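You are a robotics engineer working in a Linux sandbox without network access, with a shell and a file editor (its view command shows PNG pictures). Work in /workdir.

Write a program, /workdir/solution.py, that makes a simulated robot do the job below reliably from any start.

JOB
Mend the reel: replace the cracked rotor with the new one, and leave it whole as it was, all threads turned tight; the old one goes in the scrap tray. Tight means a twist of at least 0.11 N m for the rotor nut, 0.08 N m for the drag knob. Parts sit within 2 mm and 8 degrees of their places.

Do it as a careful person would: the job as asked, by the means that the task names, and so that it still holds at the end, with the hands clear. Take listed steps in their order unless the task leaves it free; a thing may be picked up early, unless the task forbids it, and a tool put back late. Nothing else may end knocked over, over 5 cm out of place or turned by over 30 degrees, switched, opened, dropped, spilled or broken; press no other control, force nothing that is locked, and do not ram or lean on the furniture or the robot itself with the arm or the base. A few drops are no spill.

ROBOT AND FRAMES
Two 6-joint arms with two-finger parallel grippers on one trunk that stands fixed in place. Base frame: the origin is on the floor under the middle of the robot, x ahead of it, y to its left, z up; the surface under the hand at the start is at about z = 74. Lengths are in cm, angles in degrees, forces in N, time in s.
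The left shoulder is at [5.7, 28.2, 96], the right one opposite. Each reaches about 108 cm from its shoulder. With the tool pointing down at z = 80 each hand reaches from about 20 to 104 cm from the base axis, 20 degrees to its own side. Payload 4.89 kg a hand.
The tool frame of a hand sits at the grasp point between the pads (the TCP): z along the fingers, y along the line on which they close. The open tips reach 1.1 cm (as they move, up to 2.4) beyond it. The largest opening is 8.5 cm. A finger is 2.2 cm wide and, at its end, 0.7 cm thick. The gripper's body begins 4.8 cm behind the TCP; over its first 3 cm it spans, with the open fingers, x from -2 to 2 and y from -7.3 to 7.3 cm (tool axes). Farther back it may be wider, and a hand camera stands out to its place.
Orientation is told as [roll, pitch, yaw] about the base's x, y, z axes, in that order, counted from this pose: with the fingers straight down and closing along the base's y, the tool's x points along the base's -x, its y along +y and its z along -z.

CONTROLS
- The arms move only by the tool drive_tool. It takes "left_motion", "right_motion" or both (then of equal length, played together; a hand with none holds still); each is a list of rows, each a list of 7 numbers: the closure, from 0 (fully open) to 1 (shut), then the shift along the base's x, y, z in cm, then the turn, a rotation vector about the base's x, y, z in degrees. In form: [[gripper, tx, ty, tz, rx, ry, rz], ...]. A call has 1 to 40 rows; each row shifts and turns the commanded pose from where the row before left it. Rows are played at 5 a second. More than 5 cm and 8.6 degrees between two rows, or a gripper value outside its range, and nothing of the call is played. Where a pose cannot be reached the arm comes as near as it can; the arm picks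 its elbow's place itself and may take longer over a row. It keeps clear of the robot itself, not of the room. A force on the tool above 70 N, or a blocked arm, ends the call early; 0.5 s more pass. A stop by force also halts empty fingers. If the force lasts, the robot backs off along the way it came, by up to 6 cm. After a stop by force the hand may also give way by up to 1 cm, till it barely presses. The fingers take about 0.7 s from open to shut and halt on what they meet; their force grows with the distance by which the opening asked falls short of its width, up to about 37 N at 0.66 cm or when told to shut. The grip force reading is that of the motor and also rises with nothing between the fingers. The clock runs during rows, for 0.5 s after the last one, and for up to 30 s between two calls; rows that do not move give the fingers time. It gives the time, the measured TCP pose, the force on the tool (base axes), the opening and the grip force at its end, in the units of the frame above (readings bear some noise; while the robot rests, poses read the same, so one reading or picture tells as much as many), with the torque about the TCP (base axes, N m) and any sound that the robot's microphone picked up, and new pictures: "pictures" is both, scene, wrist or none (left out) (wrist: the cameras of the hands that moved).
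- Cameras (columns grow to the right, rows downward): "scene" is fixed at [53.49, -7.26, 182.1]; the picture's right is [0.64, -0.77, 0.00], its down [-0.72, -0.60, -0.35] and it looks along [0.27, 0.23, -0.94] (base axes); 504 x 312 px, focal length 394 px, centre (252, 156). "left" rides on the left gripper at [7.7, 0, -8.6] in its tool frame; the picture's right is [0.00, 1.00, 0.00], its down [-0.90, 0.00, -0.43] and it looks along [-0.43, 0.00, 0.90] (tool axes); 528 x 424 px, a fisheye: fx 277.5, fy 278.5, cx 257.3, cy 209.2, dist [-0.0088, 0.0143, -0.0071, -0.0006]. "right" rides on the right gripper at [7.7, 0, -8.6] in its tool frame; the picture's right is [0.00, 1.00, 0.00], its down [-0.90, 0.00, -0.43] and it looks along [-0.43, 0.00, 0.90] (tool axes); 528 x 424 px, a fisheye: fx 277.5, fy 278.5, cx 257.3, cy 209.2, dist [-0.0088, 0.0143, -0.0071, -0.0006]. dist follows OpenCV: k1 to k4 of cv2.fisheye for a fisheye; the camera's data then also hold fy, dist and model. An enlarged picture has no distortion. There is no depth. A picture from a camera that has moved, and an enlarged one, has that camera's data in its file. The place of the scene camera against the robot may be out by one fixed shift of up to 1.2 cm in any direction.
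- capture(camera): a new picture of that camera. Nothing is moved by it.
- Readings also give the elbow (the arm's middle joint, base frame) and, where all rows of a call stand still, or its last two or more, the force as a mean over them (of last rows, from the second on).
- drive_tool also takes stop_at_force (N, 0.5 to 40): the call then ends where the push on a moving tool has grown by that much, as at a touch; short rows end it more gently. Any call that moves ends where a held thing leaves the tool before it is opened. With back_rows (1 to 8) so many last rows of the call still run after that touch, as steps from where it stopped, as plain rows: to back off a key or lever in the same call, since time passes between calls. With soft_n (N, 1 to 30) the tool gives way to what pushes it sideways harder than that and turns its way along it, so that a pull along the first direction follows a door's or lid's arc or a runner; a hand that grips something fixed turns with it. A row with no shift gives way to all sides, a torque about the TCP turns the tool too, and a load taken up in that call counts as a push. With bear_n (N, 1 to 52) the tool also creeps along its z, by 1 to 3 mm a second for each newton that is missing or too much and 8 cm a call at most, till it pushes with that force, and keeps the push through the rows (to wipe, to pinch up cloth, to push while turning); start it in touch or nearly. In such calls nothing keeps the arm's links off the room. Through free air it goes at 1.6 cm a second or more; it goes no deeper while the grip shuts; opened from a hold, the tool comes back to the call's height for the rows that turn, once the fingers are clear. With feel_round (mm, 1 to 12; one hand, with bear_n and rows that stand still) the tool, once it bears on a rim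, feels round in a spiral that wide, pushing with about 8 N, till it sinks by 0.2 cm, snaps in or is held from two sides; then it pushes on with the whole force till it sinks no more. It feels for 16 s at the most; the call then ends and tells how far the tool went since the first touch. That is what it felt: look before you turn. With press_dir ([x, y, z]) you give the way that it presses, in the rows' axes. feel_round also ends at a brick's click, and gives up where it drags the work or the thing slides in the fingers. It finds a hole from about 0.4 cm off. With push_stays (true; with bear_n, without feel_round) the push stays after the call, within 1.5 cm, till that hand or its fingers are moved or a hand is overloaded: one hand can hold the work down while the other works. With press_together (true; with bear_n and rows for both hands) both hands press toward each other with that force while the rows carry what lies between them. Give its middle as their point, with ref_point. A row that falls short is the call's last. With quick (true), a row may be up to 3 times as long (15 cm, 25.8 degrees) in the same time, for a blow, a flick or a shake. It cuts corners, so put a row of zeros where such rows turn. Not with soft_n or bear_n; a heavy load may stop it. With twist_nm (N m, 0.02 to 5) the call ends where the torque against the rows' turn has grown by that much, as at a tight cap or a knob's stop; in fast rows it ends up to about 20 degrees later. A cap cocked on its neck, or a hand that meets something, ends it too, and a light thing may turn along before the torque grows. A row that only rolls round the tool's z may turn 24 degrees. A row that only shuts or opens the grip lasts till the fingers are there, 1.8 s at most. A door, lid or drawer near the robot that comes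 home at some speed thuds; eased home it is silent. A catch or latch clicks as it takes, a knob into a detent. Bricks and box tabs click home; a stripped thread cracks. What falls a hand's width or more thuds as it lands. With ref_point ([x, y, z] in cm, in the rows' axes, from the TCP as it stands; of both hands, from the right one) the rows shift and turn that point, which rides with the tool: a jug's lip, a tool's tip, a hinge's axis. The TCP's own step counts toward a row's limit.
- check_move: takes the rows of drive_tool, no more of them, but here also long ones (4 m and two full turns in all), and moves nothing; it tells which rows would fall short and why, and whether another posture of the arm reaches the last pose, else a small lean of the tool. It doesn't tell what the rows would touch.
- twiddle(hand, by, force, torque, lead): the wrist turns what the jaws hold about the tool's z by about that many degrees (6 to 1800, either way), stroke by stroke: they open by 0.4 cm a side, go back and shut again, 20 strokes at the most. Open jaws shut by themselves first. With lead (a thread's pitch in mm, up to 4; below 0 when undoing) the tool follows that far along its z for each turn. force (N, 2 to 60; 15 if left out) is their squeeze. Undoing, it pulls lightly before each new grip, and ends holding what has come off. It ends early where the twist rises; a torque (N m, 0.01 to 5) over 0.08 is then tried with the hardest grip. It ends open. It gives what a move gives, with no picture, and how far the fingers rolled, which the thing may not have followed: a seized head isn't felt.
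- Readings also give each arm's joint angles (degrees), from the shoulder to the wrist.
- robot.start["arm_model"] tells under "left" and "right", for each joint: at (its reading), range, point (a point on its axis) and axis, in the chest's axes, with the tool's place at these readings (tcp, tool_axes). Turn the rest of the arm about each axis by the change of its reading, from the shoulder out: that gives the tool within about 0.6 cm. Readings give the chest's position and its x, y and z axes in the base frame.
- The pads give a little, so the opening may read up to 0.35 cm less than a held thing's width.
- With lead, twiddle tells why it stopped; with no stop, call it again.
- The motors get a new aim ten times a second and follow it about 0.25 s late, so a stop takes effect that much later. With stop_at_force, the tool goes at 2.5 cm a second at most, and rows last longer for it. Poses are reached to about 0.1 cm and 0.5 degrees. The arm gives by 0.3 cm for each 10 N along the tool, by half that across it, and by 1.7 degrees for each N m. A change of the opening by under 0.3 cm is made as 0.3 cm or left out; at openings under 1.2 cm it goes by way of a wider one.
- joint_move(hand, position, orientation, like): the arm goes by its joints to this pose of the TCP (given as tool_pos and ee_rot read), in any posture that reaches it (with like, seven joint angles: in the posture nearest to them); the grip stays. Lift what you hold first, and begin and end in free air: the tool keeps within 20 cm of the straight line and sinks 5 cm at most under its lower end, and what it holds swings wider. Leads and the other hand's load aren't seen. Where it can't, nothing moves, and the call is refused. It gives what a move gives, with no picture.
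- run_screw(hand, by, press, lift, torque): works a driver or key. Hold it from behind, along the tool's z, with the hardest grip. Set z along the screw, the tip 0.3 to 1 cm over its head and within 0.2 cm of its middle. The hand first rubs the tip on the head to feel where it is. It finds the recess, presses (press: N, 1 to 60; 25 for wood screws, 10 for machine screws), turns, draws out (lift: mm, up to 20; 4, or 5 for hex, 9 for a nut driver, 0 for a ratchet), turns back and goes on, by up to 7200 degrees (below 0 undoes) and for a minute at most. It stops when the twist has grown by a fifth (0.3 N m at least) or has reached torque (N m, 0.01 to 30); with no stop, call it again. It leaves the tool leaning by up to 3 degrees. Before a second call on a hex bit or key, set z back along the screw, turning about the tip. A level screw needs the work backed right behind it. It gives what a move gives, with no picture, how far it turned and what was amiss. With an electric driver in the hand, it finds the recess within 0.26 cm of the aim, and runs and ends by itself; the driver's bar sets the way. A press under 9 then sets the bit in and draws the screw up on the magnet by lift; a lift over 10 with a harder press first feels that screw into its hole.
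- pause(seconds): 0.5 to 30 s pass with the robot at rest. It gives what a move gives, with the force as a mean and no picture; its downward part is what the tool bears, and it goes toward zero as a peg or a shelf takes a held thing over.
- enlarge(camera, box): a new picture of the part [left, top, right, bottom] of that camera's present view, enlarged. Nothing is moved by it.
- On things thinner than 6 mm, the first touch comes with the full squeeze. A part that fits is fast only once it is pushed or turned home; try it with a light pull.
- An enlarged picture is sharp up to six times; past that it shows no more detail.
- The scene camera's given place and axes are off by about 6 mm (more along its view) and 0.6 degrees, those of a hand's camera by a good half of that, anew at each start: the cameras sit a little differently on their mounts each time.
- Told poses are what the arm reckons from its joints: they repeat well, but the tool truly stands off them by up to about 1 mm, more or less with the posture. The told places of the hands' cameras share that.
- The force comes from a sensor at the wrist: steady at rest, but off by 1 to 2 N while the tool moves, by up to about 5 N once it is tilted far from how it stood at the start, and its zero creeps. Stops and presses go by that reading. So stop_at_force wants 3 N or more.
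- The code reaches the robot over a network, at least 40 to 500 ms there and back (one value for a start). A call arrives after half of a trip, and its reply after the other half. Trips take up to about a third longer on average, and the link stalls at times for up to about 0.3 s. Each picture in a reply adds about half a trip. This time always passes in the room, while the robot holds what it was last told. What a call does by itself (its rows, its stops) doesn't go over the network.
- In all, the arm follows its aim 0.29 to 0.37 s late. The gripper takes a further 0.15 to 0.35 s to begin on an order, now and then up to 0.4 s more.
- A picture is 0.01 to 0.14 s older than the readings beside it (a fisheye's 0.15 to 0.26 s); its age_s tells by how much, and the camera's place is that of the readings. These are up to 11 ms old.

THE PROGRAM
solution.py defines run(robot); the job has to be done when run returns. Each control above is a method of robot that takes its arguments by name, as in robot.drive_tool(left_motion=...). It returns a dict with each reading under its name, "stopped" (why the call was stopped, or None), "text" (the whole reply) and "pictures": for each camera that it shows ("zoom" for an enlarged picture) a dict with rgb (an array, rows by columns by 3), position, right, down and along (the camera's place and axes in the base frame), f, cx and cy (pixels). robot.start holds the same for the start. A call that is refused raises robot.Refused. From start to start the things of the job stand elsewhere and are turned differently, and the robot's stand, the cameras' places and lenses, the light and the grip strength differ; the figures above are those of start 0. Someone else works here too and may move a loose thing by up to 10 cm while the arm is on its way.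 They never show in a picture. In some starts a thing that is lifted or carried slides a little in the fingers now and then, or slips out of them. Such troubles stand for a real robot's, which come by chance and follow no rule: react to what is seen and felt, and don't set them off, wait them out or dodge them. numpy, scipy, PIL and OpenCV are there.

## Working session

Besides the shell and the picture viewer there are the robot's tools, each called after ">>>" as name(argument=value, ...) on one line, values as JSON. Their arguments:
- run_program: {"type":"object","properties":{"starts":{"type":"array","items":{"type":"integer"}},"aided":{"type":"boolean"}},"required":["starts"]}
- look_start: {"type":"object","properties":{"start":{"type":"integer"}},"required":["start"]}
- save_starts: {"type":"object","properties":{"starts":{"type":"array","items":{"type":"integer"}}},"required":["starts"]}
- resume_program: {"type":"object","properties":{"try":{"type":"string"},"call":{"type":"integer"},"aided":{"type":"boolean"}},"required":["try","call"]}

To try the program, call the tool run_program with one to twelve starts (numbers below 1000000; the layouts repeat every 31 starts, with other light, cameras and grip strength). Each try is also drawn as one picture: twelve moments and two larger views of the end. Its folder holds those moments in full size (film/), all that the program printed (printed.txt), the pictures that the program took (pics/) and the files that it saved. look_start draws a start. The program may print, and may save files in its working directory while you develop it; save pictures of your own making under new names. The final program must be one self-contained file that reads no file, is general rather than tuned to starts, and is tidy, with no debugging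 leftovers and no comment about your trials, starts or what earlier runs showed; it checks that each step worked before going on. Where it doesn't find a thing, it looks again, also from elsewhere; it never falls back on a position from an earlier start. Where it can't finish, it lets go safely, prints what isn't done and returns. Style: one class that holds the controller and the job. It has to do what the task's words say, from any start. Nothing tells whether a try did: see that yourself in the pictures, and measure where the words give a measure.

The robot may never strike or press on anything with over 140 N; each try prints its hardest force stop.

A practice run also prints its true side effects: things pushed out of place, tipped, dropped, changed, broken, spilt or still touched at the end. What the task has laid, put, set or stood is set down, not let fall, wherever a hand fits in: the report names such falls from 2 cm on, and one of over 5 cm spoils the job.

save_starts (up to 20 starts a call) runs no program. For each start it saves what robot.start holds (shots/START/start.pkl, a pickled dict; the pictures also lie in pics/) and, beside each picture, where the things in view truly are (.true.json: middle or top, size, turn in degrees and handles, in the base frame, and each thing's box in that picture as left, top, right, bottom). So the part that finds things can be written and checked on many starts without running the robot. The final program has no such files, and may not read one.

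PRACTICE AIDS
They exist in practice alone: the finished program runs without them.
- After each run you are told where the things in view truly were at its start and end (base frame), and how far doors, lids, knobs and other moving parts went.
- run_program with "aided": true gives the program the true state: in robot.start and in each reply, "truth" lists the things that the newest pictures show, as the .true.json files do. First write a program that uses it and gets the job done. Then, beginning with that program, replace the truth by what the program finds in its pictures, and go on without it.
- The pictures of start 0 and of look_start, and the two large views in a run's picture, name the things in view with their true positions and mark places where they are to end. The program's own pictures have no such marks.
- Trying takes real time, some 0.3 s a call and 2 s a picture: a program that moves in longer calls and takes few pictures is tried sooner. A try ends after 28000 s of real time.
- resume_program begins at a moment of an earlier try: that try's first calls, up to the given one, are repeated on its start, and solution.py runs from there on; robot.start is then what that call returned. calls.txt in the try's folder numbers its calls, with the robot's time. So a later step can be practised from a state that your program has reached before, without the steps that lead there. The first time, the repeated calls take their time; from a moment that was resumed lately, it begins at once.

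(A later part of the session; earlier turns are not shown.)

View /workdir/dev/m.png

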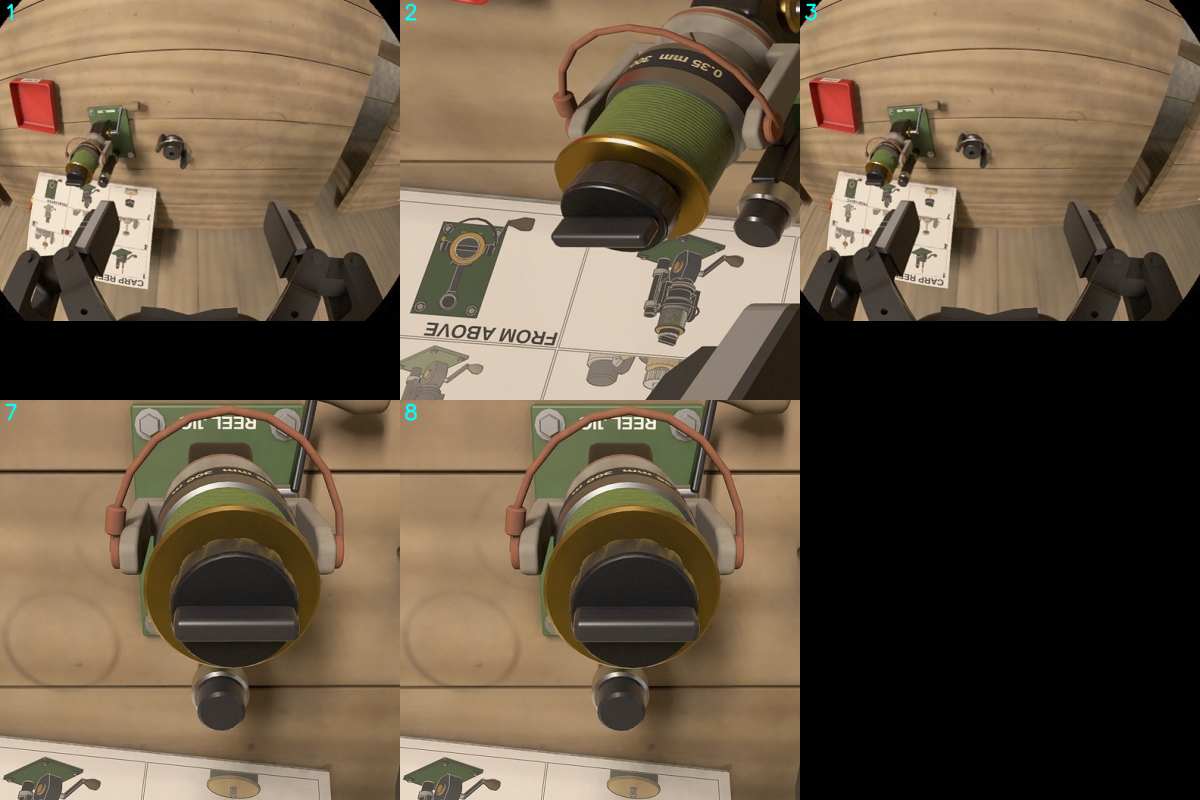

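```bash
cd /workdir && wc -l dev/reel.py && sed -n 1,420p dev/reel.py
```

```text
1325 dev/reel.py
"""Replaces the cracked rotor of a fishing reel that stands upright in a jig.

The drag knob, spool, spacer, click wheel and rotor nut come off and are laid
aside, the cracked rotor goes in the scrap tray, and the reel is built up again
on the new rotor. Things are found by their edges in the hand cameras' pictures.
A part that slips from the fingers is looked for and, if need be, stood up again.
Lengths are in cm, angles in degrees, forces in N and torques in N m.
"""
from itertools import chain, product, takewhile
from types import SimpleNamespace

import cv2
import numpy as np
from scipy.optimize import least_squares
from scipy.spatial.transform import Rotation

# The parts.
#   colours: those that it shows, first that of its top
#   seat: height of the foot over the table when on the reel
#   radius: of all that belongs to the part
#   width, grip, opening: where it is gripped from above, the TCP's height over the foot, the fingers' gap round it
#   mouth: height of the bore's lower end
#   torque: to which its thread is turned
#   rims: radius, height and half the arc that a camera above sees of each round edge
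#   profile, wires: radius and height along the outline of its round body, and its other edges
#   belts: lowest and highest level and width of each band by which it can be gripped; a rotor's widest is its arms
#   rests: tilt and spin in which it can lie
#   steady: the tilt from which it still falls back on its foot
#   bore: a ring's inner radius, where the chamfer is twice as wide below as on top
ROTOR_ARMS = [((-0.75, y, 0.4), (-0.75, y, 5.4), (-0.4, y, 6.2), (0.4, y, 6.2), (0.75, y, 5.4), (0.75, y, 0.4),
               (-0.75, y, 0.4)) for y in (-3.9, -3.2, 3.2, 3.9)]
ROTOR_BAIL = [(0.33 + 4.6 * np.cos(a), 4.2 * np.sin(a), 5.3 + 0.2 * np.cos(a)) for a in np.linspace(-1.5, 1.5, 25)]
ROTOR_HINGES = [((-0.5, y, 5.7), (-0.5, y, 4.9), (0.5, y, 4.9), (1.5, 1.07 * y, 5.3)) for y in (-4.2, 4.2)]
KNOB_BAR = [((-1.45, y, 1.4), (-1.45, y, 2.35), (1.45, y, 2.35), (1.45, y, 1.4)) for y in (-0.33, 0.33)]
ROTOR = dict(
    seat=9.2, height=6.25, radius=5.3, width=4.2, grip=5.6, opening=5.4, mouth=0.0, torque=0.0,
    rims=((2.1, 3.85, 180), (1.96, 4.0, 180), (0.58, 4.0, 180)),
    profile=((0.58, 0), (2.6, 0), (2.6, 0.85), (2.1, 1.32), (2.08, 3.98), (0.58, 4)),
    wires=(*ROTOR_ARMS, *ROTOR_HINGES, ROTOR_BAIL),
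    belts=((0.05, 0.85, 5.2), (1.5, 3.85, 4.2), (1.2, 3.0, 7.8)), steady=40, bore=None,
    rests=((0, 0), (68, 31), (68, -31), (97, 166), (97, -166), (87, 90), (87, -90), (175, 180)))
RING = dict(mouth=0.0, wires=(), rests=((0, 0), (90, 0)), steady=58)
PARTS = {
    "drag knob": dict(
        colours=("black", "grey"), seat=18.5, height=2.4, radius=1.9,
        width=3.8, grip=2.4, opening=5.0, mouth=0.0, torque=0.2,
        rims=((1.78, 1.4, 180), (1.9, 1.2, 70), (1.9, 0.03, 70)),
        profile=((0.45, 0), (1.88, 0), (1.88, 1.25), (1.75, 1.4), (0.4, 1.4)), wires=KNOB_BAR,
        belts=((0.05, 1.2, 3.8),), steady=64, bore=None,
        rests=((0, 0), (90, 0), (90, 45), (90, 90), (90, 135), (107, 0), (143, 90), (180, 0))),
    "spool": dict(
        colours=("gold", "green", "grey", "black"), seat=12.1, height=6.25, radius=2.8,
        width=5.45, grip=6.1, opening=7.0, mouth=4.4, torque=0.0,
        rims=((2.75, 6.17, 180), (2.68, 6.25, 180), (0.34, 6.25, 180), (2.75, 6.0, 70)),
        profile=((2.4, 0), (2.65, 0), (2.65, 1.7), (2.33, 2.3), (2.33, 6), (2.75, 6), (2.75, 6.22), (0.34, 6.25)),
        wires=(), belts=((0.1, 1.7, 5.3), (2.5, 5.8, 4.7), (6.0, 6.25, 5.5)), steady=36, bore=None,
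        rests=((0, 0), (90, 0), (180, 0))),
    "spool spacer": dict(
        RING, colours=("red",), seat=15.45, height=1.02, radius=0.8, width=1.6, grip=2.62, opening=3.0, torque=0.0,
        rims=((0.8, 0.96, 180), (0.74, 1.02, 180), (0.41, 1.02, 180), (0.35, 0.96, 180), (0.8, 0.05, 70)),
        profile=((0.42, 0), (0.79, 0), (0.79, 1.02), (0.42, 1.02)), belts=((0.05, 0.97, 1.6),), bore=0.35),
    "click wheel": dict(
        RING, colours=("steel",), seat=14.5, height=0.95, radius=1.2, width=2.3, grip=2.52, opening=3.5, torque=0.0,
        rims=((1.13, 0.95, 180), (0.41, 0.95, 180), (0.35, 0.89, 180)),
        profile=((0.42, 0), (1.15, 0), (1.15, 0.95), (0.42, 0.95)), belts=((0.02, 0.93, 2.3),), bore=0.35),
    "rotor nut": dict(
        RING, colours=("gold",), seat=13.2, height=1.0, radius=1.25, width=2.4, grip=2.55, opening=3.4, torque=0.25,
        rims=((1.2, 1.0, 180), (0.6, 1.0, 180), (0.54, 0.94, 180)),
        profile=((0.6, 0), (1.22, 0), (1.22, 1), (0.6, 1)), belts=((0.03, 0.97, 2.45),), bore=0.54),
    "cracked rotor": dict(ROTOR, colours=("grey",)),
    "new rotor": dict(ROTOR, colours=("black",)),
}
# The spool with the knob on it, by which the whole reel is found.
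REEL_TOP = dict(name="reel", radius=2.8, height=8.8, colours=("gold",),
                rims=((2.75, 6.17, 180), (2.68, 6.25, 180), (2.75, 6.0, 70), (1.78, 7.8, 180), (1.9, 6.43, 70)))
# The jig as upright cylinders: place toward the bail and to its left, radius, lowest and highest level.
SHAFT_AND_POSTS = ((0, 0, 0.5, 0, 19.4), (0, 0, 3.2, 3, 9.2), (-5, 0, 1.5, 0, 8.2), (-8.9, 0, 1.4, 0, 12.6))
CRANK = ((0, -3.9, 1.1, 4.5, 6.7), (1.2, -4.5, 0.8, 3.9, 5.7), (2.4, -4.7, 0.8, 3.1, 4.9), (3.6, -4.9, 0.8, 2.3, 4.1),
         (4.8, -5.2, 0.6, 1.7, 3.2), (4.8, -6.5, 1.0, 1.3, 3.4), (4.8, -8.0, 1.35, 1.1, 3.6))
PLATE = ((-1, 0, 5, 0, 0.6), (-3.6, 0, 5, 0, 0.6), (-6.2, 0, 5, 0, 0.6),
         *((x, y, 1.3, 0, 0.6) for x in (2.8, -10) for y in (-3.8, -2, 2, 3.8)),
         *((x, y, 0.85, 0, 1.1) for x in (2.7, -9.9) for y in (-3.7, 3.7)))
JIG = SHAFT_AND_POSTS + CRANK + PLATE
# The hand's body and camera as balls, with the fingers down and no yaw: place from the TCP, radius.
HAND = ((0, 2, 6.8, 2), (0, -2, 6.8, 2), (0, 0, 9.5, 4), (0, 0, 14, 4.3), (0, 0, 19, 4.5), (0, 0, 24.2, 6),
        (-4.5, 0, 10, 2.5), (-7.7, 0, 8.6, 2.4))
# The camera's view of what lies between the fingers, in the same way.
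SIGHT = ((-2, 0, 0.5, 0.5), (-3, 0, 3.5, 0.8), (-4.5, 0, 3.5, 0.5))

TABLE = 74.0            # rough height of the table; measured by touch before the work
SHAFT_TIP = 19.4        # over the table
THREAD_LENGTH = 0.6
LEAD = 0.1 / 360        # of both threads, for each degree
TRAY_SIDE, TRAY_FLOOR, TRAY_HEIGHT = 14.0, 0.4, 3.0
FULL_OPENING = 8.5
FINGERTIP = 2.35        # how far the shut fingers reach beyond the TCP
PAD_WIDTH, PAD_LENGTH = 2.2, 3.7
PITCHES = np.arange(-45.0, 55.0, 3.0)       # at which the camera and the wrist stay off the table
WRIST_LIMIT = 165.0
BACK_OF_TABLE = 94.0    # where the leaflet stands
FAIR_MATCH, GOOD_MATCH, SURE_MATCH = 0.17, 0.31, 0.5
TRIES, TIME_LIMIT = 10, 3000

SIDES = {"left": 1, "right": -1}
PARKING = (48, 46, 36)                                          # x, y to the hand's side, height
LOOKOUTS = ((68, 25, 36, -15), (64, 2, 34, -15), (58, 38, 30, -10), (52, 10, 30, 0))    # the same and pitch
CELL = 0.25
GRID = np.stack(np.meshgrid(np.arange(38, 100, CELL), np.arange(-58, 58, CELL), indexing="ij"), -1)
UP = np.array([0.0, 0.0, 1.0])


class ReelRepair:
    """Drives the robot, one hand at a time, through the whole repair."""

    def __init__(self, robot):
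        self.robot = robot
        self.state = robot.start
        self.parts = [SimpleNamespace(name=name, place=None, heading=0.0, home=0.0, up=UP, on_reel=False,
                                      skin=self.skin(shape["profile"], shape["wires"]), **shape)
                      for name, shape in PARTS.items()]
        *self.stack, self.old_rotor, self.new_rotor = self.parts
        self.table = TABLE
        self.axis = self.tray = self.worker = self.held = self.hold = self.wood = None
        self.bare = np.zeros(GRID.shape[:2], bool)
        self.rows = []
        self.aim, self.opening, self.camera, self.camera_error = {}, {}, {}, {}
        for self.hand in SIDES:
            self.aim[self.hand] = self.pose()
            self.opening[self.hand] = FULL_OPENING
            self.camera[self.hand] = self.carried(robot.start["pictures"][self.hand], *self.tool_frame(inverse=True))
            self.map_table(robot.start["pictures"][self.hand])

    # ---- Geometry ----

    @staticmethod
    def rotation(angles):
        return Rotation.from_euler("xyz", angles, degrees=True)

    @staticmethod
    def wrapped(angle):
        return (angle + 180) % 360 - 180

    @staticmethod
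    def distance(points, point):
        """Distance as seen from above."""
        return np.linalg.norm(np.asarray(points)[..., :2] - np.asarray(point)[..., :2], axis=-1)

    @staticmethod
    def carried(picture, shift, turn):
        """The picture with its camera turned and shifted."""
        axes = {key: turn @ picture[key] for key in ("right", "down", "along")}
        return dict(picture, position=shift + turn @ picture["position"], **axes)

    @staticmethod
    def project(picture, points):
        """Columns and rows at which the points show."""
        rays = points - picture["position"]
        x, y, z = rays @ picture["right"], rays @ picture["down"], rays @ picture["along"]
        if picture.get("model") == "fisheye":
            radius = np.hypot(x, y) + 1e-9
            angle = np.arctan2(radius, z)
            scale = angle * np.polyval([*picture["dist"][::-1], 1], angle ** 2) / radius
        else:
            scale = 1 / z
        return np.stack([picture["cx"] + picture["f"] * scale * x,
                         picture["cy"] + picture.get("fy", picture["f"]) * scale * y], -1)

    @staticmethod
    def skin(profile, wires):
        """Points on a part with the direction of the edge, the normals of its two faces and whether it is smooth."""
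        profile = np.array(profile, float)
        slopes = np.diff(profile, axis=0)
        normals = slopes[:, ::-1] * (1, -1) / np.linalg.norm(slopes, axis=1, keepdims=True)
        section = [((r, 0, h), (0, 1, 0), (a[0], 0, a[1]), (b[0], 0, b[1]))
                   for (r, h), a, b in zip(profile, [normals[0], *normals], [*normals, normals[-1]])]
        corners = len(section)
        for start, slope, (out, up) in zip(profile, slopes, normals):
            if slope[1] > 0.8:
                section += [((r, 0, h), (-up, 0, out), (out, 0, up), (out, 0, up))
                            for r, h in np.linspace(start, start + slope, int(2 * slope[1]) + 3)[1:-1]]
        turns = Rotation.from_rotvec(np.outer(np.arange(0, 360, 15), UP), degrees=True).as_matrix()
        samples = list(np.einsum("tij,skj->stki", turns, section).reshape(-1, 4, 3))
        smooth = [index >= corners * len(turns) for index in range(len(samples))]
        for wire in map(np.array, wires):
            for start, slope in zip(wire, np.diff(wire, axis=0)):
                length = np.linalg.norm(slope)
                for point in np.linspace(start, start + slope, max(int(2 * length), 1) + 2)[1:-1]:
                    samples.append((point, slope / length, UP, -UP))
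                    smooth.append(False)
        points, tangents, *normals = np.moveaxis(np.array(samples), 1, 0)
        return SimpleNamespace(points=points, tangents=tangents, normals=np.array(normals), smooth=np.array(smooth))

    @staticmethod
    def fingertip(opening):
        """How far the fingers reach beyond the TCP at this opening."""
        return np.sqrt(5.7 ** 2 - (opening / 2 - 0.63) ** 2) - 3.3

    def hand_balls(self, *openings):
        """The hand as balls, like HAND, with its fingers at all of these openings."""
        balls = list(HAND)
        for opening, side in ((opening, side) for opening in openings for side in (-1, 1)):
            inner, tip = opening / 2, -self.fingertip(opening)
            balls += [(x, side * (inner + 0.35), tip + z, 0.35)
                      for x in (-0.75, 0, 0.75) for z in (0.35, 1.3, 2.3, 3.3)]
            balls += [(x, side * (inner + y), tip, 0) for x in (-PAD_WIDTH / 2, PAD_WIDTH / 2) for y in (0, 0.7)]
            balls += [(x, side * (inner + 1.35), tip + 4.9, 1.2) for x in (-0.6, 0.6)]
            balls += [(0, side * max(inner + 1.05, 4.3), 6.8, 2)]
        return np.array(balls, float)

    def backed(self, pose, distance):
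        """The pose drawn back along the fingers."""
        return np.r_[pose[:3] + self.rotation(pose[3:]).apply(distance * UP), pose[3:]]

    # ---- Readings ----

    def read(self, name):
        return np.array(self.state[f"{self.hand}_{name}"], float)

    def wrist(self):
        """Angle of the last joint, counted anticlockwise from above."""
        return SIDES[self.hand] * self.read("joint angles")[6]

    def pose(self):
        """Position, roll, pitch and yaw of the tool; the yaw runs on with the wrist."""
        roll, pitch, yaw = self.read("ee_rot")
        return np.array([*self.read("tool_pos"), roll, pitch, self.wrist() + self.wrapped(yaw - self.wrist())])

    def tool_frame(self, inverse=False):
        pose = self.pose()
        axes = self.rotation(pose[3:]).as_matrix() @ np.diag([-1.0, 1.0, -1.0])
        return (-axes.T @ pose[:3], axes.T) if inverse else (pose[:3], axes)

    def grips(self, width):
        return abs(self.read("width") - width) < 0.4

    def holds(self):
        return self.held is not None and self.grips(self.hold.width)

    def shoulder(self, hand):
        return np.add(self.robot.start["chest position"], self.robot.start["arm_model"][hand]["point"][0])

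    def spare_reach(self, hand, xy, z):
        """How much farther the hand could reach at this height with its fingers down."""
        shoulder = self.shoulder(hand)
        return 88.4 - 0.225 * (z - shoulder[2]) - self.distance(xy, shoulder)

    def attempts(self):
        """Counts off the tries that a step gets, for as long as there is time."""
        return takewhile(lambda _: self.state["t"] < TIME_LIMIT, range(TRIES))

    # ---- Motion ----

    def rows_to(self, start, goal, step, turn):
        """The rows of a straight move from one pose to another."""
        change = goal - start
        count = int(max(np.linalg.norm(change[:3]) / step, np.linalg.norm(change[3:]) / turn)) + 1
        attitudes = self.rotation(np.linspace(start[3:], goal[3:], count + 1))
        closure = 1 - self.opening[self.hand] / FULL_OPENING
        return [np.r_[closure, change[:3] / count, rotation_vector].round(5).tolist()
                for rotation_vector in (attitudes[1:] * attitudes[:-1].inv()).as_rotvec(degrees=True)]

    def reaches(self, poses):
        """Whether the arm can go through these poses in turn."""
        poses = [self.aim[self.hand], *poses]
        rows = [row for start, goal in zip(poses, poses[1:]) for row in self.rows_to(start, goal, 100, 60)]
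        return "fall short" not in self.robot.check_move(**{f"{self.hand}_motion": rows})["text"]

    def plan(self, xy=None, z=None, yaw=None, lean=(0.0, 0.0), opening=None, step=4.5, turn=8.0):
        """Queues the rows of a straight move; one with a new xy also sets the tool's roll and pitch."""
        start = self.aim[self.hand]
        goal = start.copy()
        if xy is not None:
            goal[:2], goal[3:5] = xy[:2], lean
        goal[2] = start[2] if z is None else z
        goal[5] = start[5] if yaw is None else yaw
        if opening is not None:
            self.opening[self.hand] = min(opening, FULL_OPENING)
        self.rows += self.rows_to(start, goal, step, turn)
        self.aim[self.hand] = goal

    def plan_roll(self, angle, lead=0.0, turn=23.8):
        aim = self.aim[self.hand]
        self.plan(z=aim[2] + lead * angle, yaw=aim[5] + angle, turn=turn if np.hypot(*aim[3:5]) < 2 else min(turn, 8))

    def play(self, rest=0, **options):
        """Plays the queued rows and then some still ones; False if that ended early or fell short."""
        for _ in range(rest):
            self.plan()
        rows, self.rows = self.rows, []
        for first in range(0, len(rows), 40):
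            self.state = self.robot.drive_tool(**{f"{self.hand}_motion": rows[first:first + 40]}, **options)
            if self.state["stopped"]:
                break
        pose, aim = self.pose(), self.aim[self.hand]
        askew = (self.rotation(pose[3:]) * self.rotation(aim[3:]).inv()).magnitude()
        if self.state["stopped"] or np.linalg.norm(pose[:3] - aim[:3]) > 1.0 or np.degrees(askew) > 6.0:
            self.aim[self.hand] = pose
            return False
        return True

    def move(self, rest=0, **goal):
        self.plan(**goal)
        return self.play(rest)

    def feel(self, z, force=4.0):
        """Goes straight up or down with care; True if the hand met something on the way."""
        self.aim[self.hand][2] = self.pose()[2]
        self.plan(z=z, step=0.5)
        return not self.play(stop_at_force=force)

    def creep(self, pose, force=4.0):
        """Goes straight to the pose with care; False if the hand met something on the way."""
        self.aim[self.hand] = self.pose()
        self.plan(pose, pose[2], pose[5], pose[3:5], step=0.5, turn=2.0)
        return self.play(stop_at_force=force)

    def hover(self, xy, z):
        """Comes to rest with the measured TCP right over xy."""
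        if not self.move(xy=xy, z=z + 0.3, step=3.0):
            return False
        self.aim[self.hand][:3] = self.pose()[:3]
        return self.move(xy=xy, z=z, rest=1)

    def cruise_height(self, xy):
        """The TCP's height for a free passage: over the loose parts, and over the reel when near it."""
        hang = self.hold.hang if self.held else FINGERTIP
        high = self.table + max(SHAFT_TIP + 0.8 + hang, 24.0)
        low = self.table + (8.0 + hang if self.held else 16.0)
        ramp = (14, 19 if self.held else 24)
        return high if self.axis is None else np.interp(self.distance(xy, self.axis), ramp, (high, low))

    def travel(self, xy, yaw=0.0, z=0.0, pitch=0.0, opening=None):
        """Rises and crosses over to xy, ending at z or at the cruise height, whichever is higher."""
        height = self.cruise_height(self.aim[self.hand])
        if self.aim[self.hand][2] < height - 0.2 and not self.move(z=height):
            return False
        start = self.aim[self.hand]
        if abs(yaw - start[5]) > 45 and abs(start[4]) < 1 and self.distance(start, self.axis) > 14:
            self.plan_roll(yaw - start[5])
            start = self.aim[self.hand]
        goal = np.array([xy[0], xy[1], max(z, self.cruise_height(xy)), 0.0, pitch, yaw])
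        if np.abs(goal - start).max() < 0.3 and opening in (None, self.opening[self.hand]):
            return self.play()
        count = int(max(np.linalg.norm(goal[:3] - start[:3]) / 3.5, abs(yaw - start[5]) / 7.5)) + 1
        for pose in np.linspace(start, goal, count + 1)[1:]:
            self.plan(pose[:2], max(pose[2], self.cruise_height(pose)), pose[5], (0.0, pose[4]), opening)
        return self.play(rest=1)

    def park(self):
        x, y, height = PARKING
        self.travel((x, SIDES[self.hand] * y), z=self.table + height)

    def use(self, hand):
        """Changes hands; the idle one gets out of the way."""
        if hand != self.hand:
            self.park()
            self.hand = hand

    # ---- Pictures ----

    @staticmethod
    def sample(image, pixels, outside=0):
        """The image's values at these columns and rows."""
        return cv2.remap(image, pixels.astype(np.float32), None, cv2.INTER_LINEAR, borderValue=outside)

    def corrected(self, picture):
        """The picture with the measured error of the camera's mount taken out."""
        error = self.camera_error.get(self.hand, np.zeros(6))
        axes = self.tool_frame()[1]
        turn = Rotation.from_rotvec(axes @ error[3:], degrees=True).as_matrix()
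        return self.carried(picture, picture["position"] + axes @ error[:3] - turn @ picture["position"], turn)

    def close_up(self, point, radius):
        """An enlarged picture of what lies within the radius of the point."""
        camera = self.corrected(self.carried(self.camera[self.hand], *self.tool_frame()))
        size = np.array(camera["rgb"].shape[1::-1])
        half = np.clip(camera["f"] * radius / np.linalg.norm(point - camera["position"]), 44, 170)
        centre = np.clip(self.project(camera, point), half, size - half)
        box = np.r_[centre - half, centre + half].astype(int).tolist()
        return self.corrected(self.robot.enlarge(camera=self.hand, box=box)["pictures"]["zoom"])

    def scan(self):
        """A wide picture; with an empty hand it also renews the map of the bare table."""
        picture = self.corrected(self.robot.capture(camera=self.hand)["pictures"][self.hand])
        if not self.held:
            self.map_table(picture)
        return picture

    def map_table(self, picture):
        colours = self.colours(picture, self.table)
        wood = cv2.morphologyEx(colours["wood"].astype(np.uint8), cv2.MORPH_CLOSE, np.ones((5, 5), np.uint8))
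        self.bare[colours["seen"]] = wood[colours["seen"]]

    def tints(self, rgb):
        """Masks of the colours that things have, judged against the table's wood."""
        levels = np.log((rgb + 4.0) / (self.wood + 4.0))
        red, blue, light = levels[..., 0] - levels[..., 1], levels[..., 2] - levels[..., 1], levels[..., 1]
        cool = blue - red > 0.11
        brown = ~cool & (red < 0.15) & (blue > -0.2) & (light < 0.7)
        wood, green = brown & (light > -0.9), (red < -0.2) & (blue < 0.15)
        return dict(wood=wood, brown=brown, green=green, red=red > 0.4, gold=(blue < -0.3) & (red < 0.4),
                    black=cool & ~green & (light < -0.5), grey=cool & ~green & (light > -0.6) & (light < 0.25),
                    steel=~wood & ~green & (red < 0.1))

    def colours(self, picture, z):
        """Masks over GRID of the colours that a wide picture shows at this height."""
        self.wood = np.median(picture["rgb"][:200, 100:430].reshape(-1, 3), axis=0)
        pixels = self.project(picture, np.dstack([GRID, np.full(GRID.shape[:2], z)]))
        column, row = pixels[..., 0] - picture["cx"], pixels[..., 1] - picture["cy"]
        seen = (np.hypot(column, row) < 1.02 * picture["f"]) & (np.abs(column) < 250) & (row > -200) & (row < 40)
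        masks = self.tints(self.sample(picture["rgb"], pixels))
        return dict({name: mask & seen for name, mask in masks.items()}, seen=seen)

    # ---- Matching shapes ----

    def match(self, picture, points, tangents, blur, weights=None):
        """How well the picture's edges run along each set of points, from -1 to 1."""
        middle = points.reshape(-1, 3).mean(axis=0)
        sigma = max(0.8, blur * picture["f"] / np.linalg.norm(middle - picture["position"]))
        image = cv2.GaussianBlur(np.sqrt(picture["rgb"].astype(np.float32) / 255), (0, 0), sigma)
```

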